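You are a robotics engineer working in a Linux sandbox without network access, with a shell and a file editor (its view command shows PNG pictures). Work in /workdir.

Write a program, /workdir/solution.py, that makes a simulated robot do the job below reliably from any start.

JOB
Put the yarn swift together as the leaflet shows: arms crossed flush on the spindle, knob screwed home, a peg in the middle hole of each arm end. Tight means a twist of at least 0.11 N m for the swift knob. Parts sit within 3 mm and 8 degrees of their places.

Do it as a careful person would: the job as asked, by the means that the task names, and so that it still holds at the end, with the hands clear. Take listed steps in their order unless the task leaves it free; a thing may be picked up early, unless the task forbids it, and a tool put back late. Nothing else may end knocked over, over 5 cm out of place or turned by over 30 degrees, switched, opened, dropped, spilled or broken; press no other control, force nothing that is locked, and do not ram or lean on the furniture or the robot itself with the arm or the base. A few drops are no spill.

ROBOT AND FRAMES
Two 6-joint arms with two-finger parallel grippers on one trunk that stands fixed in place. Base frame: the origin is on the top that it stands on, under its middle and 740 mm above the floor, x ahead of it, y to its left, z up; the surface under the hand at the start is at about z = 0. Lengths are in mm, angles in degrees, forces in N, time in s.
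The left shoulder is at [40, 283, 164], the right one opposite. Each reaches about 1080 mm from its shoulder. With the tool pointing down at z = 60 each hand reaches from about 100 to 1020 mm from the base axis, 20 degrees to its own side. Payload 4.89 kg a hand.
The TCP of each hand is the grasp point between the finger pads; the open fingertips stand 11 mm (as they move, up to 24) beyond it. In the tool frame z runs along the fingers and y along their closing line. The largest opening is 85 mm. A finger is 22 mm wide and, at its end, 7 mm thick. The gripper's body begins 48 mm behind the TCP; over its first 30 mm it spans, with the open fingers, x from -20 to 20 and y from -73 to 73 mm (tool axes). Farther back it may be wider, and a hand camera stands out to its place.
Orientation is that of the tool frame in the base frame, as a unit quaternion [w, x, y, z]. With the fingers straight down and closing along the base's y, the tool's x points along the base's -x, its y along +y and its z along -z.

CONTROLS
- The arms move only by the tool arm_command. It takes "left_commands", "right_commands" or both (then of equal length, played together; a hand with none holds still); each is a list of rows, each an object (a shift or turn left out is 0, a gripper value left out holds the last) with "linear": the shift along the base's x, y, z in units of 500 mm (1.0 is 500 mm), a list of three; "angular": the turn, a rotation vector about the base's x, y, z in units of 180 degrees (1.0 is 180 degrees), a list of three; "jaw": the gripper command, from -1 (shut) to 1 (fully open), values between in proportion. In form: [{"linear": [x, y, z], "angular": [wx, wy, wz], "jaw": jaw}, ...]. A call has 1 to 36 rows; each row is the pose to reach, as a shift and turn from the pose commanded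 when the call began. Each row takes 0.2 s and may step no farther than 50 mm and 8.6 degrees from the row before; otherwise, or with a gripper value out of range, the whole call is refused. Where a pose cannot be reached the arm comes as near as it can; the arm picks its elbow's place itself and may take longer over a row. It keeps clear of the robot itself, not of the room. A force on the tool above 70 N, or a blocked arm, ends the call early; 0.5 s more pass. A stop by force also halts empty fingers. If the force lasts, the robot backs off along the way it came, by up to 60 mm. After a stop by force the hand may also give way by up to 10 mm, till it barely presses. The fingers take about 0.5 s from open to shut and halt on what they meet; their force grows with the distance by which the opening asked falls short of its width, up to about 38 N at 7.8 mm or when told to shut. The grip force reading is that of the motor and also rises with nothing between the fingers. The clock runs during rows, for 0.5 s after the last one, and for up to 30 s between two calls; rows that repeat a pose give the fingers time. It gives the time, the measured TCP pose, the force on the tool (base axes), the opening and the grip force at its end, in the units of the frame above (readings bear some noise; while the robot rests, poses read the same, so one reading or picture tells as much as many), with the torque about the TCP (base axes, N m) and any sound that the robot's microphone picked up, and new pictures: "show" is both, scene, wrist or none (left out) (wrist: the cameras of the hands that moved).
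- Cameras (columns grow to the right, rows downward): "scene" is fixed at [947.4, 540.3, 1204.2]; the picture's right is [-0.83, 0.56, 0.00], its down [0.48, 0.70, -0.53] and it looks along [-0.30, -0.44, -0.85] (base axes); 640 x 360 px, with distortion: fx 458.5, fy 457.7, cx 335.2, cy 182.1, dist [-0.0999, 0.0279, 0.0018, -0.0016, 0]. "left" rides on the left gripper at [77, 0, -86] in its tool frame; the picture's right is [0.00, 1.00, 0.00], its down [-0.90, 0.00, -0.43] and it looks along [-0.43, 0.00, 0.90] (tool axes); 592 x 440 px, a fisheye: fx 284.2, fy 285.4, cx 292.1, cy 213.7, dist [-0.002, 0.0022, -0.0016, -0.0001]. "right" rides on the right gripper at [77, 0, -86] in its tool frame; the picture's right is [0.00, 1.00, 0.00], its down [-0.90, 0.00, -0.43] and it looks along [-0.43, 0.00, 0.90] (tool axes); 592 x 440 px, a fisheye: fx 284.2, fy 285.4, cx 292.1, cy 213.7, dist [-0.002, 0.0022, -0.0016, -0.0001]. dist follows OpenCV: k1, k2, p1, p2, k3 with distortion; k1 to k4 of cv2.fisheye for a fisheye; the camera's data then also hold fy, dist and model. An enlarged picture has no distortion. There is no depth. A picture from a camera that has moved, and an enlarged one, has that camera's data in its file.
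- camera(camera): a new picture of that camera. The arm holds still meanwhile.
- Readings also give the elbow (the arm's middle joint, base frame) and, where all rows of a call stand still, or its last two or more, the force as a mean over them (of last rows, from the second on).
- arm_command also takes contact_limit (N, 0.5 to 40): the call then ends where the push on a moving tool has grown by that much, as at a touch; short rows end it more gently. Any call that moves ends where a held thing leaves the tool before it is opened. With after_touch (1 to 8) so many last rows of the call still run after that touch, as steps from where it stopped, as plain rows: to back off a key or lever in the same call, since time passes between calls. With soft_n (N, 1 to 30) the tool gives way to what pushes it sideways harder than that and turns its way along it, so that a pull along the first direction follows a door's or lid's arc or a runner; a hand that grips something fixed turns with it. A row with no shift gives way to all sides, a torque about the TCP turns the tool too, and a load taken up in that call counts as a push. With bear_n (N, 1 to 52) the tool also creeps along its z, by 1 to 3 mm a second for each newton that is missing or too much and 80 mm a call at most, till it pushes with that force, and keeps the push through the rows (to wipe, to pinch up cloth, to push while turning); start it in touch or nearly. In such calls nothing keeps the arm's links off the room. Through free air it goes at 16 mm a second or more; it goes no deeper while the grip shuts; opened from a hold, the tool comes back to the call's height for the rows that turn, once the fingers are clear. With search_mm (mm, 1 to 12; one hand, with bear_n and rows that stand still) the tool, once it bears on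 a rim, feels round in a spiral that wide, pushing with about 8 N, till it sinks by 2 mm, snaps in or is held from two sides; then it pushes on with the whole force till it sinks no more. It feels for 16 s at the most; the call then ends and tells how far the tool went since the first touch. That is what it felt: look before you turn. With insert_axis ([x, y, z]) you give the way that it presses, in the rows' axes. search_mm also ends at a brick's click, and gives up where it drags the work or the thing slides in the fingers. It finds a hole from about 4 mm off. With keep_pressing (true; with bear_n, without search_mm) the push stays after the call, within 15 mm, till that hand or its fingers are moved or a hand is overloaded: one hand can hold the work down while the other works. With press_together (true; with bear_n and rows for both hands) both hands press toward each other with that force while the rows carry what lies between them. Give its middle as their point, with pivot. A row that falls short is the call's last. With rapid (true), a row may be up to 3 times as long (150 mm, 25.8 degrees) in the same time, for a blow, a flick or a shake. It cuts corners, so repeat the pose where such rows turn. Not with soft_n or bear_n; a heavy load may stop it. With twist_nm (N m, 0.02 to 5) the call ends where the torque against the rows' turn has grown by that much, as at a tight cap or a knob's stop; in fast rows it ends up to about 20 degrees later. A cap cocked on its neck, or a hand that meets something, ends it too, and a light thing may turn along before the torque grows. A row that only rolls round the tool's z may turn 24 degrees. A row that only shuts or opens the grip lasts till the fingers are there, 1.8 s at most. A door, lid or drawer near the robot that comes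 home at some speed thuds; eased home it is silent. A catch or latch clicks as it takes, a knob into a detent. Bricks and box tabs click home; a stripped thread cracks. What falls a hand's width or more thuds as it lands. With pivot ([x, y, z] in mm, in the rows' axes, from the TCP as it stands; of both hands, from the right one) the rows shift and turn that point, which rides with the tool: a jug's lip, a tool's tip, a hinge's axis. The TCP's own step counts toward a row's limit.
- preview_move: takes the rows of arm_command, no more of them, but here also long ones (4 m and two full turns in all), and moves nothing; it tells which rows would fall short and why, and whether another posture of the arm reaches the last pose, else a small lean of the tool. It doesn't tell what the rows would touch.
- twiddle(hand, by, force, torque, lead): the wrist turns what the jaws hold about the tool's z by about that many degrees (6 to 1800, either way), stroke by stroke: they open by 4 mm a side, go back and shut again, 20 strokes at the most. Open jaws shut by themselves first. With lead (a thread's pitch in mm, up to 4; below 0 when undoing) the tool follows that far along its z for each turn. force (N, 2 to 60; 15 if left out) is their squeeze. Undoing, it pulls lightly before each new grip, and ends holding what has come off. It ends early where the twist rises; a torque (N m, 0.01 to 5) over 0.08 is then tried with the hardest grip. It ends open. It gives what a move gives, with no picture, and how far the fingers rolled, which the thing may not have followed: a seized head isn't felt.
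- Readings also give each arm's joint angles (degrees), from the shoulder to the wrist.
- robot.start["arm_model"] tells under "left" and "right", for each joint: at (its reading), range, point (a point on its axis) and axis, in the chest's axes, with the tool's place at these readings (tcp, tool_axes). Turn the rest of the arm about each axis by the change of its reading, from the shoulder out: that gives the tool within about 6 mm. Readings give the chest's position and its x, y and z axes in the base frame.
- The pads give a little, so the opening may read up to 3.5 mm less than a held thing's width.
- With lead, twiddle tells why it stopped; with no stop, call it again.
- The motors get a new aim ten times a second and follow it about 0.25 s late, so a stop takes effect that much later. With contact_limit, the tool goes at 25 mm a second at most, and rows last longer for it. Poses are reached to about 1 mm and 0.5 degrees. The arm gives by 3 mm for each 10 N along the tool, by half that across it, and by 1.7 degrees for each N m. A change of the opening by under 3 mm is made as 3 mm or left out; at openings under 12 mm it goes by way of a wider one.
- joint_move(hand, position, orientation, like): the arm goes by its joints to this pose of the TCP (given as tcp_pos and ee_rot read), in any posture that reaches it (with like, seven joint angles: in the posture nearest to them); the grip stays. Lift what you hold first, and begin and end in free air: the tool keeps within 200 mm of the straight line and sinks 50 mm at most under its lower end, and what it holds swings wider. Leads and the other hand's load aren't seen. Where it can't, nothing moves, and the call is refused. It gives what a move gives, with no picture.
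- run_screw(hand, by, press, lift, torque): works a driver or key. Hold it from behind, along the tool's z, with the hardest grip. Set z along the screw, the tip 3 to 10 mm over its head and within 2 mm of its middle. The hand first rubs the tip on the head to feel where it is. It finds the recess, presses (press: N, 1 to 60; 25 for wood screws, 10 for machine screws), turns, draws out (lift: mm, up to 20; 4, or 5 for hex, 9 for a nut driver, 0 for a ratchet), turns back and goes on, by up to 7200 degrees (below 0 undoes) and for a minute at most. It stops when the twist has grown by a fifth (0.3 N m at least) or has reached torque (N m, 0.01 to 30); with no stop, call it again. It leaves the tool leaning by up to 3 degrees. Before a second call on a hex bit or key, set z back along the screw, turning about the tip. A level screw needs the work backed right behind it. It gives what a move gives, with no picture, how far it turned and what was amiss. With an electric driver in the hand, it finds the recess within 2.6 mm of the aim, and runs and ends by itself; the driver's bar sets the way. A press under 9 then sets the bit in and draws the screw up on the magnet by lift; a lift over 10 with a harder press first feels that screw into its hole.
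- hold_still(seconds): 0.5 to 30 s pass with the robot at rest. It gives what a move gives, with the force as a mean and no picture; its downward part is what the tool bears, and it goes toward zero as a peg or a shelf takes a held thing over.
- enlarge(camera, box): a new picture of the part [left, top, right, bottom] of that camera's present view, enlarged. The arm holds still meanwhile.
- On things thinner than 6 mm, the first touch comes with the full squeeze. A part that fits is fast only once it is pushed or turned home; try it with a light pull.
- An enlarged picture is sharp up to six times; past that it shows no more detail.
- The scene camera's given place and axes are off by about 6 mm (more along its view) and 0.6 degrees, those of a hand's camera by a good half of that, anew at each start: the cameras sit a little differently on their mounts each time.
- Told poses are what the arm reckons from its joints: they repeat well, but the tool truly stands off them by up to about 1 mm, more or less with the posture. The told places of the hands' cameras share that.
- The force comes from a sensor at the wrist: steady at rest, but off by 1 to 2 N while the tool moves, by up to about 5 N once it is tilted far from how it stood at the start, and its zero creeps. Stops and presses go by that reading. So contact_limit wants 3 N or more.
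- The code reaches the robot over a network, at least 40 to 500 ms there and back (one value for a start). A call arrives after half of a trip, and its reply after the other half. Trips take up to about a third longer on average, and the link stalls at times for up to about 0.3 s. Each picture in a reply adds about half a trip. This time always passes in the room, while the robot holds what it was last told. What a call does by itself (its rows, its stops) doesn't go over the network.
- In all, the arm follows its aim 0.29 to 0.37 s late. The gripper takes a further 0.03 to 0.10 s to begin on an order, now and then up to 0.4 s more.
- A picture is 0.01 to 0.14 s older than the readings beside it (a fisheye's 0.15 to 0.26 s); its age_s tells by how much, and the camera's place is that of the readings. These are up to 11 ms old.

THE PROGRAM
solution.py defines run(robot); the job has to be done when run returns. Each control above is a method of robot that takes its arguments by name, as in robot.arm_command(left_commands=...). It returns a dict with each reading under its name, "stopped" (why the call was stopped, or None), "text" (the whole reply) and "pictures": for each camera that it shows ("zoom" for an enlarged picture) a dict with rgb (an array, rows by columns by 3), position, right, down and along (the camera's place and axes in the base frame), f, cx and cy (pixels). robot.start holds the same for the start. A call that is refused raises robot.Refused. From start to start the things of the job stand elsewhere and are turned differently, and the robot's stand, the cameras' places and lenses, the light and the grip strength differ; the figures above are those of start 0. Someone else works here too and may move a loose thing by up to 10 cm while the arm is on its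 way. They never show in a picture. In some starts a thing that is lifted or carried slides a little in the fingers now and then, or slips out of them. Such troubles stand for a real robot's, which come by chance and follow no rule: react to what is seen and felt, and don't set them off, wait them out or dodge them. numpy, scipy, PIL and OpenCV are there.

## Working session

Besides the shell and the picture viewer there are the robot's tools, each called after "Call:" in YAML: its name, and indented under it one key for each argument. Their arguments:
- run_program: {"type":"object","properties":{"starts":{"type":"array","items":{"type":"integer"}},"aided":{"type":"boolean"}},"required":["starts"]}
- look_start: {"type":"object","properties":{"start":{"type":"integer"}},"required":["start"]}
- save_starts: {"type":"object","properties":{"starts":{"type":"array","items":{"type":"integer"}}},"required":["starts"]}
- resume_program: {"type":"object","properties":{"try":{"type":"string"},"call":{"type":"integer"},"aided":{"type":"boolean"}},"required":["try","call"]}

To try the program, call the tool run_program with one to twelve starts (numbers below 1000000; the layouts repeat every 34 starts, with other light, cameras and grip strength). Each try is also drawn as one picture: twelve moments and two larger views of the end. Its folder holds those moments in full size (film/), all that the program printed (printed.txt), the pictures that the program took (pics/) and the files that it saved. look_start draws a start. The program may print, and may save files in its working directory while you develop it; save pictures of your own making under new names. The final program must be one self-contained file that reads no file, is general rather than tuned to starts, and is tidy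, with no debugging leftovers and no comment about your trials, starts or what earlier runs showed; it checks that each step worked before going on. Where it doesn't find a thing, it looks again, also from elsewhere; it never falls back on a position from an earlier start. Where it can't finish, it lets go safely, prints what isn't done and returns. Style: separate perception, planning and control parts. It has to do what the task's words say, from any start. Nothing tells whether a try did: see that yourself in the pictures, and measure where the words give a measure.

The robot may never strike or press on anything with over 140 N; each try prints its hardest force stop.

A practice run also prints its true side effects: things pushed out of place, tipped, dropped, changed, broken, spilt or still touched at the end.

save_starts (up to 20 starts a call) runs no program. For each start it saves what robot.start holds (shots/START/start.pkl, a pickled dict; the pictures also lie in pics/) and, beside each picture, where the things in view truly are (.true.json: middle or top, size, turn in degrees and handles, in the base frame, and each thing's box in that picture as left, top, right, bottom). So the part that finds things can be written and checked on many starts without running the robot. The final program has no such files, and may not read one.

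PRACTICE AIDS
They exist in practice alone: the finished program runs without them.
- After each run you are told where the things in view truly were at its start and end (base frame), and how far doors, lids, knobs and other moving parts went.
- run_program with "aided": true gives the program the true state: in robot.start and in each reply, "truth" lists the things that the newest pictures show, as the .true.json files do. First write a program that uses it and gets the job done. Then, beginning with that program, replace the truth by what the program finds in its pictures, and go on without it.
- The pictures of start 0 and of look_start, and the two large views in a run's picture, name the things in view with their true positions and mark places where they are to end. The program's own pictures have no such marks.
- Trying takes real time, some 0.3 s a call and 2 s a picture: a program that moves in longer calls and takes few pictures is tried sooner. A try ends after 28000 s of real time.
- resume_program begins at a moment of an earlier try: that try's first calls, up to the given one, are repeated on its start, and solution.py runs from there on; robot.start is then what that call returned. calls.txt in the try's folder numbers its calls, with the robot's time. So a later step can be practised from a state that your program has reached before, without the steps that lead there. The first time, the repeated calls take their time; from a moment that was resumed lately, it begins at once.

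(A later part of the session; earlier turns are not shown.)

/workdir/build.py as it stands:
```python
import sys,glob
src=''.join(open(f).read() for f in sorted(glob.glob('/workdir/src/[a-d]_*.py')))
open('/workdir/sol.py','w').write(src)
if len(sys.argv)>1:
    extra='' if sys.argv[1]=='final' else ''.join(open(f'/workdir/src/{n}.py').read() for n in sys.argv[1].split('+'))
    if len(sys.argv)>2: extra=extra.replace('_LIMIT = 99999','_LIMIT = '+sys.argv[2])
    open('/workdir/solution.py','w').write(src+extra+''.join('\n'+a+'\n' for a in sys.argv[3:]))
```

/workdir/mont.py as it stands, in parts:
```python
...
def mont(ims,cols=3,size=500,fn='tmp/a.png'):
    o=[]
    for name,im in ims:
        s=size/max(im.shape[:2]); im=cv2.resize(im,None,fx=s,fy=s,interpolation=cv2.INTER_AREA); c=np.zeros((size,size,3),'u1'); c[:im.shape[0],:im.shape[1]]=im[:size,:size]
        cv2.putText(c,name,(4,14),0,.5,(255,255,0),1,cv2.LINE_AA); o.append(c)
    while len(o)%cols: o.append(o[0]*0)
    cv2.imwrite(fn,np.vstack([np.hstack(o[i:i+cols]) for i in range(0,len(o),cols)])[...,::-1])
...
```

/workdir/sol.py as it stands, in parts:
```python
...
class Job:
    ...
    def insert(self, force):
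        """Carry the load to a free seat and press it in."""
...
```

```bash
cd /workdir && sed -n 1,400p src/d_ctl.py
```

```text
# ======================================================================================
# Control: the hands, the skills and the job
# ======================================================================================

GIVE = 0.3               # mm that the arm yields for each N
PARK = (330, 245, 650)   # places of the left hand; those of the right hand mirror them
LOOKOUTS = [[(465, 235, 400), (465, 50, 400)], [(580, 260, 370), (510, 60, 370)]]
RUN_DOWN_TORQUE = 0.07   # N m at which the knob counts as run down
TIGHT_TORQUE = 0.2       # steady twist that is aimed at
LEAST_TORQUE = 0.135     # steady twist that will do where the fingers slip first
STOP_TORQUE = 0.24       # a single reading this high means that the knob has met its stop
LEAFLET_PLAY = 28.0      # a leaflet that the arms have nudged farther than this is pushed back
ORDER = [PALE_ARM, DARK_ARM, KNOB, PEG, PEG, PEG, PEG]
CROSS_PLAY = 6.0         # arms that stand farther than this from over the feet are turned back
TRIES = 16               # at each part
SEARCHES = 4             # of the whole table, before a part counts as lost


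class Hand:
    """One arm with its gripper and camera. All moves are reckoned from the pose that it reads."""

    def __init__(self, robot, side, readings):
        self.robot, self.side, self.readings = robot, side, readings
        chest = pose(readings["chest position"], np.transpose(readings["chest axes"]))
        self.linkage = Linkage(robot.start["arm_model"][side], chest)
        self.lens = robot.start["pictures"][side]
        self.camera_seat = inv(self.pose) @ camera_pose(self.lens)
        self.mount = np.eye(4)
        self.mirror = np.array([1, 1 if side == "left" else -1, 1])
        self.neighbour, self.barred, self.tried, self.put_downs = None, [], [], 0
        self.load = self.grip = None

    def read(self, name):
        return np.array(self.readings[f"{self.side}_{name}"], float)

    @property
    def pose(self):
        return pose(self.read("tcp_pos"), Rotation.from_quat(np.roll(self.read("ee_rot"), -1)).as_matrix())

    @property
    def joints(self):
        return self.read("joint angles")[self.linkage.used]

    @property
    def opening(self):
        return float(self.read("width"))

    @property
    def force(self):
        return self.read("mean force" if f"{self.side}_mean force" in self.readings else "contact_force")

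    @property
    def twist(self):
        return self.read("ft_torque")[2]

    def post(self, place):
        return pose(np.multiply(place, self.mirror), TOOL_DOWN)

    def send(self, poses, opening=None, **guards):
        """Run one call of poses; true if one of the given guards ended it."""
        steps = [difference(frame, self.pose) for frame in poses]
        rows = [{"linear": list(step[:3] / 500), "angular": list(step[3:] / 180)} for step in steps]
        if opening is not None:
            rows = [dict(row, jaw=float(np.clip(opening / 42.5 - 1, -1, 1))) for row in rows]
        before = self.opening
        reply = self.robot.arm_command(**{f"{self.side}_commands": rows}, **guards)
        self.readings.update(reply)
        if self.load:
            self.load.pose = self.pose @ self.grip
            if self.opening < min(before, self.load.shape.width) - 6 and self.opening < 10:
                name, self.load = self.load.shape.name, None
                raise Setback(f"the {name} slipped out of the fingers")
        if reply["stopped"] and not guards.keys() & {"contact_limit", "twist_nm", "bear_n"}:
            raise Setback(f"the {self.side} arm was stopped: {reply['stopped']}")
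        return bool(reply["stopped"])

    def follow(self, poses, opening=None, **guards):
        """Go through the poses and come to rest at the last; true if a guard stopped the hand."""
        while poses:
            turns = [norm(difference(frame, self.pose)[3:]) for frame in poses[:34]]
            count = next((i for i, angle in enumerate(turns) if angle > 150), len(turns))
            part, poses = poses[:count], poses[count:]
            if self.send(part + part[-1:] * (0 if poses else 2), opening, **guards):
                return True
            gap = difference(part[-1], self.pose)
            if norm(gap[:3]) > 7 or norm(gap[3:]) > 4:
                self.barred.append((part + poses)[-1])
                raise Setback(f"the {self.side} arm fell short of its aim")
            poses = line(self.pose, poses[0], 45, 8.2) + poses[1:] if poses else []
        return False

    def move(self, tool, stride=20.0, **guards):
        return self.follow(line(self.pose, tool, stride), **guards)

    def set_jaws(self, opening):
        self.send([self.pose] * 3, opening)

    def take(self, part, width, opening=0.0):
        """Shut the jaws on a part of this width."""
        self.set_jaws(opening)
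        if not width - 4.5 < self.opening < width + 2.5:
            found = self.opening
            self.set_jaws(max(width, found) + 10)
            raise Setback(f"the jaws shut to {found:.0f} mm on the {part.shape.name}")
        grip = inv(self.pose) @ part.pose
        self.load, self.grip = part, shifted(grip, -LEFT * carry(grip, part.shape.middle)[1] * (part.shape is not PEG))

    def let_go(self):
        self.load = None
        self.set_jaws(self.opening + 11)

    def bear(self, force, travel=0.0, search=None):
        """Creep straight down, about this far, till the hand bears this force; with a search
        width, feel round for a hole as well."""
        options = {"search_mm": search} if search else {}
        for rows in (int(travel / 3) + 9, 9, 9):
            self.send([self.pose] * min(rows, 36), bear_n=force, insert_axis=list(-UP), **options)
            if search or self.read("contact_force")[2] > 0.8 * force - 0.8:
                return

    def press(self, travel, force, free):
        """Push straight down in small steps till the hand bears this force more than in free air
        or has gone this far."""
        start = self.pose
        for _ in range(int(travel / 2) + 4):
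            missing, left = force - (self.force - free)[2], travel - (start[2, 3] - self.pose[2, 3])
            if missing < 0.6 or left < 0.3:
                break
            self.send([shifted(self.pose, -UP * np.clip(min(missing * GIVE * 1.2, left), 0.5, 3.2))] * 3)

    def ease_off(self, free):
        """Lift the hand till it hardly bears on anything."""
        for _ in range(3):
            push = self.force[2] - free[2]
            if push > 1.5:
                self.send([shifted(self.pose, UP * min((push - 0.5) * GIVE, 5))] * 3)

    def turn_about(self, pivot, angle, stride, lead=0.0, **guards):
        """Turn about a vertical line, rising by the lead for each turn; true if a guard stopped it."""
        count = int(abs(angle) / stride) + 1
        return self.follow([motion(np.r_[0, 0, lead * part / 360, 0, 0, part], pivot) @ self.pose
                            for part in np.linspace(0, angle, count + 1)[1:]], **guards)

    def look(self, target=None, radius=0.0):
        """A wide view, or an enlarged one of the ball of this radius round the target."""
        if target is None:
            picture = self.robot.camera(camera=self.side)["pictures"][self.side]
        else:
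            wide = View(self.lens, self.pose @ self.camera_seat @ self.mount)
            half = int(np.clip(np.arctan(radius / norm(target - wide.eye)) * wide.focal[0], 40, 190))
            column, row = np.clip(wide.project(target), half, wide.size - half).astype(int).tolist()
            box = [column - half, row - half, column + half, row + half]
            picture = self.robot.enlarge(camera=self.side, box=box)["pictures"]["zoom"]
        riders = [Body(gripper_shape(self.opening), self.pose)] + ([self.load] if self.load else [])
        return View(picture, camera_pose(picture) @ self.mount, riders)


class Job:
    """The assembly: what is known of the table, and the steps that change it."""

    def __init__(self, robot):
        readings = dict(robot.start)
        self.robot = robot
        self.hands = [Hand(robot, side, readings) for side in ("left", "right")]
        for hand, other in zip(self.hands, self.hands[::-1]):
            hand.neighbour = np.vstack(other.linkage.limbs(other.linkage.solve(other.post(PARK))))
        self.hand = self.hands[1]
        self.chart = self.stand = self.leaflet = self.leaflet_home = None
        self.placed, self.loose, self.boards = [], [], []
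        self.last_seen, self.handled, self.vain_searches = {}, None, 0

    # ---- what stands on the table --------------------------------------------------

    @property
    def swift(self):
        return [self.stand] + self.placed if self.stand else []

    def things(self, but=None):
        everything = self.swift + self.loose + self.boards + [self.leaflet]
        return [body for body in everything if body not in (None, but, self.hand.load)]

    def hand_choice(self, shape=None):
        """The cost of working with each hand; with a shape, that of reaching its seat as well. A hand
        that keeps putting the part down gives way to the other."""
        costs = {hand: 8.0 * (hand is not self.hand) + 100.0 * shortfall(2, hand.put_downs) for hand in self.hands}
        if shape:
            seats = free_seats(shape, self.stand, self.placed)[:4]
            for hand in self.hands:
                places = [carry(seat.pose, shape.middle + 15 * UP) for _, seat in seats]
                costs[hand] += min([reach_cost(hand, place, self.things()) for place in places] + [OUT_OF_REACH])
        return costs

    def level_swift(self):
        level = pose(self.stand.position * [1, 1, 0]) @ spin(heading(self.stand.pose))
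        move_all(self.swift, level @ inv(self.stand.pose))

    def fit_swift(self, bodies, views, window):
        """Fit the swift or a part of it. The arms spin freely, so that their cross may have turned."""
        slack = (12, 12, 0.5, 0.15, 0.15, 5)
        match = fit(bodies, views, self.things(), slack, window)
        if len(bodies) > 1 and match.outline < 0.85:
            for group in (self.placed, [self.stand]):
                fit(group, views, self.things(), (0.01, 0.01, 0.01, 0.01, 0.01, 8), 2 * window)
            match = fit(bodies, views, self.things(), slack, 3)
        return match

    def refit_swift(self, views, bodies=None, window=6):
        """Fit the swift, or some bodies of it, anew; the rest goes along. True if it is there."""
        self.level_swift()
        bodies = bodies or self.swift
        before = {body: body.pose for body in self.swift}
        there = believable(self.fit_swift(bodies, views, window))
        move_all([body for body in self.swift if body not in bodies], bodies[0].pose @ inv(before[bodies[0]]))
        for body in () if there else self.swift:
            body.pose = before[body]
        return there

    def locate_swift(self):
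        frame = self.chart.stand()
        if frame is None:
            raise Setback("the stand is not in sight")
        self.stand = self.stand or Body(STAND, frame)
        frame = frame @ spin(90 * round(wrapped(heading(self.stand.pose) - heading(frame)) / 90))
        move_all(self.swift, frame @ inv(self.stand.pose))
        if self.placed:
            turned = self.chart.cross_heading(self.stand, ARMS[:len(self.placed)]) - heading(self.placed[0].pose)
            move_all(self.placed, frame @ spin(wrapped(turned, 180)) @ inv(frame))
            fit(self.placed, self.chart.views, [self.stand], (0.01, 0.01, 0.01, 0.01, 0.01, 8), 12)
            fit([self.stand], self.chart.views, self.placed, (0.01, 0.01, 0.01, 0.01, 0.01, 8), 12)
        self.fit_swift(self.swift, self.chart.views, 12)
        self.level_swift()

    def survey(self, hand, lookouts):
        """Look over the table from two places and note where everything is. Small parts that are
        out of sight from there are kept in mind."""
        self.employ(hand)
        views = []
        for tool in sorted(map(hand.post, lookouts), key=lambda tool: norm(tool[:3, 3] - hand.pose[:3, 3])):
            self.travel(tool)
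            views.append(hand.look())
        self.chart = Chart(views)
        self.leaflet = self.chart.leaflet() or self.leaflet
        if self.leaflet and self.leaflet_home is None:
            self.leaflet_home = self.leaflet.pose
        unseen = [body for body in self.loose if body.shape not in ARMS and body is not self.handled
                  and not all(view.commands(body.middle + 12 * circle(6)) for view in views)]
        self.boards, self.loose = self.chart.boards(), []
        self.locate_swift()
        settled = [body.shape for body in self.placed + [hand.load] if body]
        arms = [arm for arm in (self.chart.arm(shape) for shape in ARMS if shape not in settled) if arm]
        arms = [arm for arm in arms
                if fit([arm], views, self.swift, (15, 15, 12, 0.1, 4, 5), 14, arm.pose[:3, :3]).outline > 0.3]
        pegs = [Body(PEG, seat.pose) for _, seat in free_seats(PEG, self.stand, self.placed)]
        pegs = [peg for peg in pegs if min(self.chart.head_sightings(peg), default=False)]
        self.loose = arms + pegs + self.chart.red_parts(self.swift + pegs + [self.leaflet] * bool(self.leaflet))
        self.loose += [body for body in unseen if all(norm(body.middle - other.middle) > 25 for other in self.loose)]
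        self.last_seen.update({body.shape: body.position for body in self.loose})

    def calibrate(self, hand):
        """Find how this hand's camera sits, by looking at the stand from several sides."""
        for attempt in range(4):
            hand.mount = np.eye(4)
            try:
                self.survey(hand, LOOKOUTS[attempt % 2])
            except Setback as trouble:
                print(trouble)
                continue
            views = []
            for angle, back, height in ((0, 45, 215), (80, 30, 215), (-80, 30, 215), (0, 0, 125)):
                self.travel(pose(self.stand.position) @ spin(angle) @ pose((back, 0, height), TOOL_DOWN))
                views.append(hand.look(self.stand.position + 22 * UP, 125))
            mount, spread = mount_correction(views, self.stand)
            if spread < 1.5:
                hand.mount = mount
                return True
        raise Setback(f"the {hand.side} camera could not be set by the stand")

    def inspect(self, part):
        """Look at a part closely from two sides; gives the views if they show how it lies."""
        hand, tools = plan_views(part.middle, self.hand_choice(), self.things())
        self.employ(hand)
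        views = []
        for tool in sorted(tools, key=lambda tool: norm(tool[:3, 3] - hand.pose[:3, 3])):
            self.travel(tool)
            views.append(hand.look(part.cloud.mean(axis=0), {KNOB: 36, PEG: 65}.get(part.shape, 135)))
        return views if identify(part, views, self.chart.views, self.things(but=part)) else None

    def find(self, shape, attempt):
        """The next part of this shape and the close views that show how it lies, or None twice."""
        side = self.last_seen.get(shape, 0 * UP)[1]
        hands = sorted(self.hands, key=lambda hand: -hand.mirror[1] * side - 120 * (hand is self.hand))
        for hand, lookouts in product(hands, LOOKOUTS[::-1] if attempt % 2 else LOOKOUTS):
            self.survey(hand, lookouts)
            parts = sorted((body for body in self.loose if body.shape is shape),
                           key=lambda body: norm(body.position - self.stand.position))
            for part in np.roll(parts, -(attempt // 5)):
                views = self.inspect(part)
                if views:
                    return part, views
        return None, None

    # ---- moving about --------------------------------------------------------------

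    def travel(self, tool, opening=None):
        hand = self.hand
        hand.follow(route(hand, tool, self.things(), 25.0 if hand.load else 40.0), opening)

    def employ(self, hand):
        """Make this the working hand; the other waits high up at its own side."""
        if hand is not self.hand:
            self.travel(self.hand.post(PARK))
            self.hand = hand

    # ---- skills --------------------------------------------------------------------

    def track(self, part, window):
        """Look at a part that lies before the hand and note where it is now."""
        view = self.hand.look(sight_point(part, self.hand.pose, 65), 32 if part.shape is KNOB else 58)
        if not (self.refit_swift([view], window=window) if part in self.placed
                else still_there(part, view, self.things(but=part), window)):
            raise Setback(f"the {part.shape.name} is no longer where it was")

    def pick(self, part, grasp):
        hold, hand = inv(part.pose) @ grasp.tool, grasp.hand
        hand.tried.append(grasp.tool)
        self.employ(hand)
        self.travel(backed(grasp.tool, HOVER), grasp.opening)
        self.track(part, 10)
        tool = part.pose @ hold
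        hand.move(backed(tool, HOVER - 12))
        if hand.move(backed(tool, 3), stride=5, contact_limit=7):
            raise Setback(f"the fingers met something on their way to the {part.shape.name}")
        self.track(part, 6)
        hand.move(pose(carry(part.pose, hold[:3, 3]), tool[:3, :3]))
        hand.take(part, grasp.width)
        if self.leaflet:
            self.leaflet.pose = nudged(self.leaflet, hand)

    def drag(self, part, hand, tool, way):
        """Draw a part into the open in short strokes, with the shut fingers on top of it."""
        offset = tool[:3, 3] - part.middle
        self.employ(hand)
        hand.set_jaws(0)
        self.travel(backed(tool, HOVER))
        for _ in range(4):
            self.track(part, 10)
            tool = pose(part.middle + offset, tool[:3, :3])
            hand.move(shifted(tool, 4 * UP), stride=5, contact_limit=5)
            hand.bear(4.0, 4.0)
            hand.send(line(hand.pose, shifted(hand.pose, way * STROKE), 2.0), bear_n=4.0, insert_axis=list(-UP))
            hand.move(shifted(hand.pose, 16 * UP), stride=3)
            part.pose = shifted(part.pose, way * STROKE * 0.75)
        hand.move(backed(hand.pose, HOVER), opening=45)

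    def turn_cross(self, angles):
        """Turn the arms on the spindle by the first of these angles that there is room for."""
        arms, around = self.placed[:2], self.loose + [self.leaflet] * bool(self.leaflet)
        angles = [angle for angle in angles if arms and sweeps_clear(self.stand, arms, angle, around)]
        if not angles:
            raise Setback("the arms cannot be turned")
        grasp = plan_grasp(arms[-1], self.hand_choice(), [], self.things(but=arms[-1]))
        if grasp is None:
            raise Setback("there is no room to take hold of the arms")
        self.pick(arms[-1], grasp)
        self.hand.load = None
        try:
            clockwise, anticlockwise = self.hand.linkage.roll_room(self.hand.joints)
            self.hand.turn_about(self.stand.position, np.clip(angles[0], 7 - clockwise, anticlockwise - 7), 4.0,
                                 contact_limit=8)
        finally:
            self.hand.let_go()
        self.hand.move(backed(self.hand.pose, HOVER), stride=10)
        self.survey(self.hand, LOOKOUTS[0])

    def make_room(self, part, attempt):
        """Get a hemmed-in or unseen part into the open: draw it out, or turn the arms away from over it."""
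        drag = part and plan_drag(part, self.hand_choice(), self.things(but=part))
        if drag and (attempt % 4 < 3 or not self.placed):
            self.drag(part, *drag)
        else:
            self.turn_cross((35, -35, 20, -20))

    def lift(self):
        hand = self.hand
        way = hand.load.axis if hand.load.axis[2] > 0.8 else -hand.pose[:3, 2]
        if hand.move(shifted(hand.pose, 22 * way), stride=5, contact_limit=14):
            raise Setback(f"the {hand.load.shape.name} is caught")

    def watch_load(self, views):
        """Note how the load sits in the fingers now."""
        hand, part = self.hand, self.hand.load
        axes, around = hand.pose[:3, :3], self.things()
        if not believable_in(views, part, around, (6, 1, 2, 1, 6, 1), 5, axes=axes):
            pads = carry(hand.pose, UP * 12)
            guesses = [motion(np.r_[axes @ (0, 0, slide), axes[:, 1] * pitch], pads) @ part.pose
                       for pitch, slide in product((0, -12, 12, -25, 25), (0, 8))]
            if not best_guess(part, guesses, views, around, (12, 1, 8, 1, 15, 1), 14, axes=axes):
                part.pose = hand.pose @ hand.grip
```

```bash
cd /workdir && sed -n 400,700p src/d_ctl.py; cat mont.py rp.py src/hook.py
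```

```text
                part.pose = hand.pose @ hand.grip
                raise Setback(f"the {part.shape.name} is not seen in the fingers")
        hand.grip = inv(hand.pose) @ part.pose

    def look_at_load(self):
        """Views of the load and of what lies under it; an arm's slope shows best in a wide one."""
        hand, part = self.hand, self.hand.load
        target = part.position if part.shape is KNOB else sight_point(part, hand.pose, 45)
        views = [hand.look(target, {KNOB: 48, PEG: 62}.get(part.shape, 70))]
        if part.shape in ARMS:
            views.append(hand.look())
        self.watch_load(views)
        return views

    def put_down(self):
        """Set the load down on a free patch, turned so that it comes to lie better."""
        hand = self.hand
        hand.put_downs += 1
        tool = plan_rest(hand, self.hand_choice(hand.load.shape), self.chart, self.things())
        self.travel(shifted(tool, 16 * UP))
        if not hand.move(shifted(tool, 3 * UP), stride=3, contact_limit=6):
            free = hand.force
            hand.press(3.0, 2.5, free)
        hand.let_go()
        hand.move(backed(hand.pose, 45), stride=6)

    def align(self, seat, twist):
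        """Bring the load to just above its seat, by views that show both."""
        hand, part = self.hand, self.hand.load
        for allowed in (np.inf, np.inf, 4.0, 3.0, 2.5):
            if not self.refit_swift(self.look_at_load(), [seat.base] if part.shape is PEG else None, 8):
                raise Setback("the swift is no longer where it was")
            aim = shifted(seat.pose @ spin(twist), UP * (seat.entry + 4.5))
            error = difference(aim, part.pose)
            if norm(error[:2]) < 0.7 and abs(error[2]) < 2.5 and norm(error[3:]) < 0.7:
                return
            if norm(error[:2]) > allowed:
                raise Setback(f"the {part.shape.name} does not come to stand over its seat")
            if norm(error[:2]) > 4:
                hand.move(shifted(aim @ inv(hand.grip), UP * max(0, -error[2])))
            hand.move(aim @ inv(hand.grip), stride=8)

    def drive(self, seat, force):
        """Press the load into its seat, feeling round where it catches; true if it went all the way."""
        hand = self.hand
        for search in (None, 2.0, 3.0):
            hand.bear(force, 0 if search else seat.miss(hand.load)[1] + 6 * (hand.load.shape is PEG), search)
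            if seat.miss(hand.load)[1] < 1.6:
                return True
        return False

    def insert(self, force):
        """Carry the load to a free seat and press it in."""
        hand, shape = self.hand, self.hand.load.shape
        for attempt in range(3):
            self.look_at_load()
            seat = plan_mount(hand, free_seats(shape, self.stand, self.placed), self.things())
            self.travel(shifted(seat.pose, UP * (seat.entry + (28 if shape is DARK_ARM else 18))) @ inv(hand.grip))
            if self.refit_swift([hand.look()], window=14):
                break
            self.survey(hand, LOOKOUTS[attempt % 2])
        for twist in (0, 0, 1, -1):
            self.align(seat, twist)
            free = hand.force
            if self.drive(seat, force):
                return seat, free
            rise = seat.entry + 5 - seat.miss(hand.load)[1]
            if hand.move(shifted(hand.pose, UP * rise), stride=4, contact_limit=25):
                break
        raise Setback(f"the {shape.name} does not go in")

    def regrip_knob(self, knob, angle, opening):
        """Let go of the knob on the spindle, turn the wrist back and take hold again."""
        hand = self.hand
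        hand.let_go()
        hand.turn_about(knob.position, angle, 7.5)
        self.track(knob, 4)
        hand.move(tool_at(knob.middle, hand.pose[:3, 1], -UP, 5.5, KNOB.width))
        free = hand.force, hand.twist
        hand.take(knob, KNOB.width, opening)
        return free

    def run_down(self, free):
        """Run the knob down with a light grip, which slips before the thread is harmed. Gives the
        force and the twist that the hand reads when it is free."""
        hand, knob = self.hand, self.hand.load
        light, slack, halts = KNOB.width - 2.5, hand.twist, 0
        hand.set_jaws(light)
        for _ in range(14):
            hand.press(1.5, 2.5, free)
            room = hand.linkage.roll_room(hand.joints)[0] - 7
            halted = hand.turn_about(knob.position, -room, 7.5, THREAD_PITCH, twist_nm=RUN_DOWN_TORQUE)
            halted = halted or hand.twist - slack > RUN_DOWN_TORQUE
            onward, back = hand.linkage.roll_room(hand.joints)
            free, slack = self.regrip_knob(knob, shortfall(onward, 100) if halted else back - 7, light)
            if halted and knob.position[2] < KNOB_HOME + 1.5:
                return free, slack
            halts = halts + 1 if halted else 0
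            if halts == 3:
                hand.set_jaws(0)
                hand.turn_about(knob.position, hand.linkage.roll_room(hand.joints)[1] - 7, 5.0, THREAD_PITCH)
                raise Setback("the knob binds before it is home")
        raise Setback("the knob does not run down the thread")

    def tighten(self, free, slack):
        """Turn the knob on in small steps with the full grip, till the twist is high enough."""
        hand, knob = self.hand, self.hand.load
        hand.set_jaws(0)
        hand.press(3.0, 7.0, free)
        readings, steady = [0.0, 0.0], [0.0]
        while readings[-1] < STOP_TORQUE and steady[-1] < TIGHT_TORQUE and len(steady) < 45:
            hand.turn_about(knob.position, -1.6, 2.0)
            readings.append(hand.twist - slack)
            steady.append(np.median(readings[-3:]))
            if len(steady) > 10 and steady[-10] > LEAST_TORQUE:
                break
        hand.ease_off(free)
        if readings[-1] < STOP_TORQUE and max(steady) < LEAST_TORQUE:
            raise Setback("the knob is not tight")

    def seat_under(self, part):
        """The seat that a part has already entered, if any."""
        for _, seat in free_seats(part.shape, self.stand, self.placed):
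            aside, above, tilt = seat.miss(part)
            if aside < 4.5 and above < max(seat.entry - 2, 1.5) and tilt < 28:
                angle = heading(inv(seat.pose) @ part.pose)
                if part.shape not in ARMS:
                    return seat._replace(offset=seat.offset @ spin(angle))
                if abs(angle) < (8 if part.shape is PALE_ARM else 90):
                    return seat
        return None

    def accept(self, part, seat, views):
        """Check in the views that a part sits home; if so it counts as placed from now on."""
        if not self.refit_swift(views, [seat.base] if part.shape is PEG else None):
            return False
        home = shifted(seat.pose, UP * (KNOB_HOME - KNOB_START) * (part.shape is KNOB))
        seated = believable_in(views, part, self.things(but=part), (0.2, 0.2, 4, 2, 2, 5), 5, prior=home)
        gap = difference(part.pose, home)
        high, tilt = (1.1, 4) if part.shape is PEG else (1.5, 2)
        if not (seated and norm(gap[:2]) < 1.5 and -1.6 < gap[2] < high and angle_between(part.axis, UP) < tilt):
            return False
        part.pose = motion(gap * [1, 1, 0, 0, 0, 1], home[:3, 3]) @ home
        self.loose = [body for body in self.loose if body is not part]
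        self.placed.append(part)
        for hand in self.hands:
            hand.tried, hand.put_downs = [], 0
        return True

    def mount(self, shape, attempt):
        """One try at the next part; true if it ends up in its place."""
        if self.hand.load:
            raise Setback("the hand is not free")
        part, views = self.find(shape, attempt)
        self.handled, self.vain_searches = part, 0 if part else self.vain_searches + 1
        if part is None:
            print(f"No {shape.name} is in sight.")
            return self.make_room(None, attempt)
        seat = self.seat_under(part)
        if seat and shape is not KNOB and self.accept(part, seat, views):
            return True
        grasp = plan_grasp(part, self.hand_choice(), free_seats(shape, self.stand, self.placed), self.things(but=part))
        if grasp is None:
            return self.make_room(part, attempt)
        self.pick(part, grasp)
        hand, force = self.hand, {KNOB: 4.0, PEG: min(10.0 + attempt, 15.0)}.get(shape, 7.0)
        if seat:
            free = hand.force
            if shape is not KNOB:
                hand.move(shifted(seat.pose, UP * seat.miss(part)[1]) @ inv(hand.grip), stride=2)
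                self.drive(seat, force)
        else:
            self.lift()
            if not grasp.direct:
                self.look_at_load()
                self.put_down()
                return False
            seat, free = self.insert(force)
        if shape is KNOB:
            self.tighten(*self.run_down(free))
        hand.ease_off(free)
        hand.let_go()
        hand.move(backed(hand.pose, 25 if shape is PEG else 45), stride=10)
        view = hand.look(carry(part.pose, UP * 45 * (shape is PEG)), {KNOB: 50, PEG: 62}.get(shape, 120))
        if not (self.accept(part, seat, [view]) or self.accept(part, seat, self.inspect(part) or [view])):
            raise Setback(f"the {shape.name} does not sit home")
        return True

    def free_hand(self, put_down):
        """Get rid of the load without a fall, in the given way, and draw the hand back."""
        hand = self.hand
        if hand.load and not self.seat_under(hand.load):
            put_down()
        if hand.load or hand.opening < 12:
            hand.let_go()
        if hand.pose[2, 3] < 170:
            hand.move(backed(hand.pose, 45), stride=8)

    def lower_load(self):
        hand = self.hand
        hand.move(shifted(hand.pose, -UP * hand.load.cloud[:, 2].min()), stride=5, contact_limit=5)

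    def straighten_leaflet(self):
        """The shoulders pass close by the leaflet; push it back if they have shifted it much."""
        for _ in range(2):
            if not self.leaflet or leaflet_drift(self.leaflet, self.leaflet_home)[0] < LEAFLET_PLAY:
                return
            around = self.things(but=self.leaflet)
            hand, first, last = plan_push(self.leaflet, self.leaflet_home, self.hand_choice(), around)
            self.employ(hand)
            hand.set_jaws(0)
            self.travel(backed(first, HOVER))
            if not hand.move(first, stride=5, contact_limit=6):
                hand.move(last, stride=4, contact_limit=15)
                hand.move(first, stride=8)
            hand.move(backed(hand.pose, HOVER), opening=45)
            self.survey(hand, LOOKOUTS[0])

    def review(self):
        """Look the table over. A peg that is not seen in its hole has to be seen to again."""
        self.survey(self.hand, LOOKOUTS[0])
        self.placed = [part for part in self.placed if part.shape is not PEG or all(self.chart.head_sightings(part))]
        self.straighten_leaflet()
        askew = wrapped(heading(self.placed[0].pose) - heading(self.stand.pose), 90)
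        if len(self.placed) == len(ORDER) and abs(askew) > CROSS_PLAY:
            self.turn_cross((-askew, 90 * np.sign(askew) - askew))

    # ---- the job -------------------------------------------------------------------

    def attempt(self, step, *arguments):
        """Run a step and give its result; after a setback, get the hand free and give None."""
        remedies = [partial(self.free_hand, way) for way in [self.put_down] * 3 + [self.lower_load]]
        for action in [partial(step, *arguments)] + remedies:
            try:
                return action()
            except (Setback, self.robot.Refused) as trouble:
                print(f"Setback: {trouble}")
        return None

    def assemble(self):
        """Mount the missing parts in their order, till all are in place or one will not go."""
        for _ in range(2 * len(ORDER)):
            if len(self.placed) == len(ORDER):
                return
            shape = ORDER[len(self.placed)]
            attempts = (attempt for attempt in range(TRIES) if self.vain_searches < SEARCHES)
            if not any(self.attempt(self.mount, shape, attempt) for attempt in attempts):
                return
            if shape is KNOB or len(self.placed) == len(ORDER):
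                self.attempt(self.review)

    def perform(self):
        if all(self.attempt(self.calibrate, hand) for hand in self.hands):
            self.assemble()
        self.attempt(self.travel, self.hand.post(PARK))


def run(robot):
    job = Job(robot)
    job.perform()
    missing = [shape.name for shape in ORDER[len(job.placed):]]
    print("Not done: " + ", ".join(missing) if missing else "The swift is put together.")
import pickle,sys,numpy as np,cv2
def mont(ims,cols=3,size=500,fn='tmp/a.png'):
    o=[]
    for name,im in ims:
        s=size/max(im.shape[:2]); im=cv2.resize(im,None,fx=s,fy=s,interpolation=cv2.INTER_AREA); c=np.zeros((size,size,3),'u1'); c[:im.shape[0],:im.shape[1]]=im[:size,:size]
        cv2.putText(c,name,(4,14),0,.5,(255,255,0),1,cv2.LINE_AA); o.append(c)
    while len(o)%cols: o.append(o[0]*0)
    cv2.imwrite(fn,np.vstack([np.hstack(o[i:i+cols]) for i in range(0,len(o),cols)])[...,::-1])
if __name__=='__main__':
    L={l[0]:l for l in pickle.load(open(sys.argv[1]+'/log.pkl','rb'))}
    mont([(n,L[n][3]['rgb']) for n in sys.argv[2:]])
"""offline replay of a recorded run: job = upto(run, N) gives the Job just after call N"""
import glob, pickle, os
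from dv import *
def load(run):
    L=pickle.load(open(f'runs/{run}/rec.pkl','rb'))
    files=sorted(glob.glob(f'runs/{run}/pics/*.png'),key=lambda f:int(os.path.basename(f).split('_')[0]))
    k=0; files=[f for f in files if not os.path.basename(f).startswith('000')]
    for i,(n,kw,r) in enumerate(L):
        if isinstance(r,dict) and r.get('pictures'):
            for c,p in r['pictures'].items():
                if i==0:
                    g=glob.glob(f'runs/{run}/pics/000_{c}.png'); p['file']=g[0] if g else None
                else: p['file']=files[k]; k+=1; assert c in p['file'],(c,p['file'])
    return L
def pic(L,i,c=None):
    P=L[i][2]['pictures']; p=P[c] if c else next(iter(P.values()))
    if p['rgb'] is None and p['file']: p['rgb']=cv2.imread(p['file'])[...,::-1].copy()
    return p
class Stop(BaseException): pass
class Replay:
    replay=True
    class Refused(Exception): pass
    def __init__(s,L,N):
        s.L,s.N,s.i=L,N,0; s.start=L[0][2]
        for c,p in s.start['pictures'].items():
            pic(L,0,c)
            if p['rgb'] is None: p['rgb']=np.zeros((440,592,3),'u1')
    def __getattr__(s,name):
        def call(**k):
            s.i+=1
            if s.i>s.N or s.i>=len(s.L): raise Stop
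            n,kw,r=s.L[s.i]
            if n!=name: print('diverged at',s.i,n,name); raise Stop
            if isinstance(r,str): raise s.Refused(r)
            if r.get('pictures'): pic(s.L,s.i)
            return r
        return call
def upto(run,N):
    L=load(run); job=Job(Replay(L,N)); job.L=L
    try: job.perform()
    except Stop: pass
    return job
def state(L,i):
    while 'left_tcp_pos' not in L[i][2]: i-=1
    return L[i][2]
def mounts(run):
    out=[]
    for l in open(f'runs/{run}/trace.txt'):
        if 'mount_correction' in l and 'None' not in l:
            v=np.array(l[l.index('[')+1:l.index(']')].split(),float); out.append(pose(v[:3],turn(v[3:])))
    return dict(zip(('left','right'),out))
def view(run,L,i):
    h=L[i][1]['camera']; st=state(L,i); p=pic(L,i)
    return View(p,camera_pose(p)@mounts(run).get(h,np.eye(4)),[Body(gripper_shape(st[h+'_width']),tool(st,h))])
def show(L,idx,cols=3,size=420): mont([(str(i),pic(L,i)['rgb']) for i in idx],cols,size)
def tr(L,i,key=''):
    return [(t['name'].replace('swift ',''),t['centre'],t['yaw'],t['tilt']) for t in L[i][2].get('truth',[]) if key in t['name']]


# ---- development hook ----
import pickle as _pk, time as _tm, traceback as _tb
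_LIMIT = 99999
np.set_printoptions(suppress=True)
_NOTE = set(); _LOG = []; _TR = []; _run = run; _T0 = _tm.time()
def _ps(T): return f'{T[:3,3].round(2)} h{heading(T):.1f} t{swing(UP,T[:3,2])[:2].round(1)}'
class _Rec:
    def __init__(s, r):
        s.r = r; s.start = r.start; s.Refused = r.Refused; _LOG.append(('start', {}, s.pack(r.start)))
    def pack(s, rep):
        rep = dict(rep)
        if rep.get('pictures'):
            rep['pictures'] = {k: dict(p, rgb=None) for k, p in rep['pictures'].items()}
        return rep
    def __getattr__(s, name):
        def call(**k):
            if len(_LOG) > _LIMIT: raise KeyboardInterrupt
            try: rep = getattr(s.r, name)(**k)
            except s.Refused as e:
                _LOG.append((name, k, str(e))); _TR.append(f'#{len(_LOG)-1} REFUSED {e}'); raise
            _LOG.append((name, k, dict(s.pack(rep), real=_tm.time()-_T0)))
            if rep.get('text') and any(w in rep['text'] for w in ('crack', 'leant')): _NOTE.add(rep['text'][max(rep['text'].find('crack'), rep['text'].find('leant'))-25:][:60].replace('\n',' '))
            if name == 'arm_command':
                h = 'left' if 'left_commands' in k else 'right'
                ex = [l.replace('the commanded pose is now the measured one','').replace('since the first touch','')[:200] for l in rep['text'].split('\n') if not l.startswith(('left_', 'right_', 'chest', 'clock')) and 'joints allow' not in l and 'so far' not in l and 'as much as was asked' not in l]
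                _TR.append(f"#{len(_LOG)-1} t{rep['clock']} {h[0]} n{len(k[h+'_commands'])} {rep[h+'_tcp_pos']} j6={rep[h+'_joint angles'][6]} F{rep.get(h+'_mean force',rep[h+'_contact_force'])} T{rep[h+'_ft_torque']} w{rep[h+'_width']} g{rep[h+'_grip_force']} {ex if ex else ''}")
            else:
                _TR.append(f'#{len(_LOG)-1} {name}')
            return rep
        return call
def _trace(owner, name, show=lambda a, r: ''):
    f = owner[name] if isinstance(owner, dict) else getattr(owner, name)
    def g(*a, **k):
        if not isinstance(owner, dict): _TR.append(f'> {name} ' + ' '.join(getattr(getattr(x, 'shape', x), 'name', '') for x in a[1:] if isinstance(x, (Body, Shape))))
        try: r = f(*a, **k)
        except Setback as e:
            _TR.append(f'! {name}: {e}'); raise
        t = show(a, r)
        if t: _TR.append(f'  {name}: {t}')
        return r
    if isinstance(owner, dict): owner[name] = g
    else: setattr(owner, name, g)
_G = globals(); _quiet = [0]
_trace(_G, 'fit', lambda a, m: '' if _quiet[0] else f'{a[0][0].shape.name}x{len(a[0])} {_ps(a[0][0].pose)} o{m.outline:.2f} e{m.edges:.2f} n{m.count}')
_bg = best_guess
def best_guess(body, guesses, views, around, *a, **k):
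    _quiet[0] += 1
    try: r = _bg(body, guesses, views, around, *a, **k)
    finally: _quiet[0] -= 1
    m = agreement([body], views, around); _TR.append(f'  best: {body.shape.name} {_ps(body.pose)} o{m.outline:.2f} e{m.edges:.2f} n{m.count}'); return r
_trace(_G, 'mount_correction', lambda a, r: f'{None if r[0] is None else difference(r[0],np.eye(4)).round(2)} spread {r[1]:.2f}')
_trace(_G, 'plan_grasp', lambda a, r: 'None' if r is None else f'{r.hand.side} {r.tool[:3,3].round(1)} {[np.round(x) for x in lean_and_turn(r.tool)]} direct {r.direct}')
_trace(_G, 'plan_rest', lambda a, r: f'{r[:3,3].round(1)} {[np.round(x) for x in lean_and_turn(r)]}')
_trace(Job, 'survey', lambda a, r: '; '.join(f'{b.shape.name} {b.position.round().astype(int)}' for b in a[0].things()))
_trace(Job, 'watch_load', lambda a, r: _ps(pose(rotation=TOOL_DOWN) @ a[0].hand.grip))
_trace(Job, 'drive', lambda a, r: f'{r} miss {np.round(a[1].miss(a[0].hand.load),2)}')
_trace(_G, 'leaflet_drift', lambda a, r: f'{np.round(r,1)}')
_trace(_G, 'plan_push', lambda a, r: f'{r[0].side} {r[1][:3,3].round()} {r[2][:3,3].round()} {[np.round(x) for x in lean_and_turn(r[1])]}')
_trace(_G, 'plan_drag', lambda a, r: 'None' if r is None else f'{r[0].side} {r[1][:3,3].round()} {[np.round(x) for x in lean_and_turn(r[1])]} way {r[2].round(2)}')
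_trace(Job, 'accept', lambda a, r: f'{r}')
for _n in ('mount', 'pick', 'lift', 'put_down', 'align', 'run_down', 'tighten', 'regrip_knob', 'free_hand', 'insert', 'straighten_leaflet', 'review', 'drag', 'turn_cross', 'make_room'): _trace(Job, _n)
def run(robot):
    try: _run(_Rec(robot) if not hasattr(type(robot), 'replay') else robot)
    except KeyboardInterrupt: print('limit')
    except Exception:
        if hasattr(type(robot), 'replay'): raise
        print(_tb.format_exc()[-900:])
    finally:
        if not hasattr(type(robot), 'replay'):
            open('trace.txt', 'w').write('\n'.join(_TR)); _pk.dump(_LOG, open('rec.pkl', 'wb'))
            print(f'real {_tm.time()-_T0:.0f}s cpu {_tm.process_time():.0f}s calls {len(_LOG)}', sorted(_NOTE)[-2:] or '')
```

```bash
cd /workdir && ls runs/029_start1029/pics | grep -v zoom | grep png | head -40 | tr '\n' ' '; cat > tmp/m1.py <<'E'
import sys,cv2
sys.path.insert(0,'/workdir')
from mont import mont
fs=sys.argv[1:]
mont([(f.split('/')[-3][-4:]+' '+f.split('/')[-1],cv2.imread(f)[...,::-1]) for f in fs],2,592)
E
python3 tmp/m1.py runs/029_start1028/pics/{039_right,042_right}.png runs/029_start1029/pics/000_{scene,right}.png; cat dv.py
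```

```text
000_left.png 000_right.png 000_scene.png 004_left.png 006_left.png 022_right.png 025_right.png 039_right.png 042_right.png 063_right.png 066_right.png 068_right.png 071_right.png 081_right.png 084_right.png 086_right.png 089_right.png 093_left.png 095_left.png 097_left.png 100_left.png 114_left.png 116_left.png 120_right.png 122_right.png 125_right.png 127_right.png 131_left.png 133_left.png 135_left.png 137_left.png 151_left.png 153_left.png 157_right.png 159_right.png 161_right.png 163_right.png 167_left.png 169_left.png 171_left.png import os; os.system('python3 /workdir/build.py')
import pickle, time, json, sys, numpy as np, cv2
import sol as S
from sol import *
from mont import mont
np.set_printoptions(precision=2,suppress=True,linewidth=170)
def log(r): return {l[0]:l for l in pickle.load(open(f'runs/{r}/log.pkl','rb'))}
def tool(st,h):
    q=st[h+'_ee_rot']; return pose(st[h+'_tcp_pos'],Rotation.from_quat([*q[1:],q[0]]).as_matrix())
def mkview(l,mount=np.eye(4)):
    _,h,st,p=l
    return View(p,camera_pose(p)@mount,[Body(gripper_shape(st[h+'_width']),tool(st,h))])
def overlay(view,bodies,around=()):
    im=view.picture['rgb'].copy(); k=1 if not view.fisheye else 2
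    if k>1: im=cv2.resize(im,None,fx=k,fy=k)
    s=sight(bodies,view,around)
    if len(s.points):
        f=edge_offsets(view,s,.4)[1]
        for u,o,g in zip(s.pixels,s.outline,f):
            u=(u+.5)*k-.5
            cv2.circle(im,(int(u[0]*16),int(u[1]*16)),22,((0,255,0) if o else (0,255,255)) if g else (255,0,255),-1,cv2.LINE_AA,4)
    return im
def ps(b):
    T=b.pose if hasattr(b,'pose') else b
    return f'{T[:3,3].round(2)} h{heading(T):.1f} tilt{swing(UP,T[:3,2])[:2].round(1)}'
def ms(m): return f'(o{m.outline:.2f} e{m.edges:.2f} n{m.count})'
```

View /workdir/tmp/a.png

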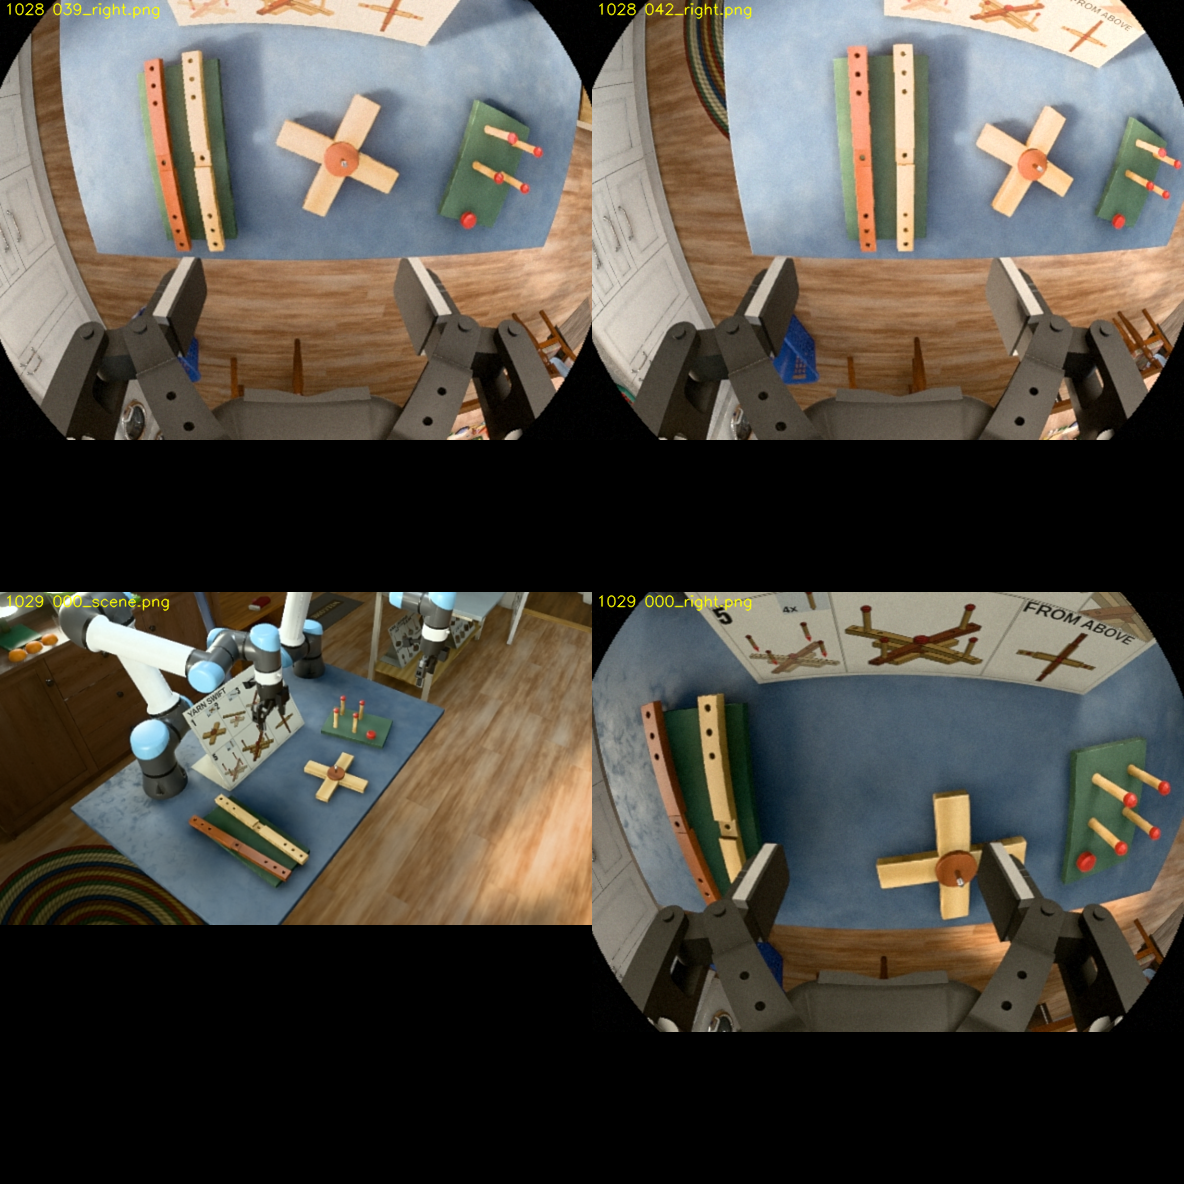

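```bash
cd /workdir && cat build.py; cat runs/029_start1028/pics/039_right.json; echo; cat runs/029_start1028/pics/045_zoom.json; echo; sed -n 36,60p runs/029_start1028/calls.txt | cut -c1-200; ls runs/029_start1029/pics | grep png | sed -n 14,60p | tr '\n' ' '; python3 tmp/m1.py runs/029_start1028/pics/{045,047}_zoom.png runs/029_start1029/pics/{063,066,068,071}_right.png
```

```text
import sys,glob
src=''.join(open(f).read() for f in sorted(glob.glob('/workdir/src/[a-d]_*.py')))
open('/workdir/sol.py','w').write(src)
if len(sys.argv)>1:
    extra='' if sys.argv[1]=='final' else ''.join(open(f'/workdir/src/{n}.py').read() for n in sys.argv[1].split('+'))
    if len(sys.argv)>2: extra=extra.replace('_LIMIT = 99999','_LIMIT = '+sys.argv[2])
    open('/workdir/solution.py','w').write(src+extra+''.join('\n'+a+'\n' for a in sys.argv[3:]))
{"position": [389.1, -48.8, 486.3], "right": [0.0041, 1.0, 0.0047], "down": [0.903, -0.0058, 0.4296], "along": [0.4296, 0.0025, -0.903], "f": 284.2, "cx": 292.1, "cy": 213.7, "fy": 285.4, "dist": [-0.002, 0.0022, -0.0016, -0.0001], "model": "fisheye", "age_s": 0.199}
{"position": [451.9, -258.0, 291.8], "right": [0.0033, 1.0, -0.0017], "down": [0.9036, -0.0022, 0.4284], "along": [0.4284, -0.003, -0.9036], "f": 444.6, "cx": 130.2, "cy": 483.3, "age_s": 0.215}
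36 86.6 s enlarge
37 101.1 s arm_command
38 101.4 s camera
39 104.5 s arm_command
40 104.7 s camera
41 110.4 s arm_command
42 110.7 s enlarge
43 113.2 s arm_command
44 113.5 s enlarge
45 129.8 s arm_command
46 133.2 s arm_command
47 133.5 s camera
48 136.3 s arm_command
49 136.6 s camera
50 142.2 s arm_command
51 142.4 s enlarge
52 144.9 s arm_command
53 145.2 s enlarge
54 161.3 s arm_command
55 161.6 s camera
56 164.7 s arm_command
57 165.0 s camera
58 169.5 s arm_command
59 169.7 s camera
60 172.8 s arm_command
034_zoom.png 037_zoom.png 039_right.png 042_right.png 046_zoom.png 049_zoom.png 053_zoom.png 057_zoom.png 062_zoom.png 063_right.png 066_right.png 067_zoom.png 068_right.png 070_zoom.png 071_right.png 079_zoom.png 081_right.png 084_right.png 086_right.png 089_right.png 093_left.png 095_left.png 097_left.png 100_left.png 102_zoom.png 106_zoom.png 114_left.png 116_left.png 120_right.png 122_right.png 125_right.png 127_right.png 131_left.png 133_left.png 135_left.png 137_left.png 140_zoom.png 143_zoom.png 151_left.png 153_left.png 157_right.png 159_right.png 161_right.png 163_right.png 167_left.png 169_left.png 171_left.png 
```

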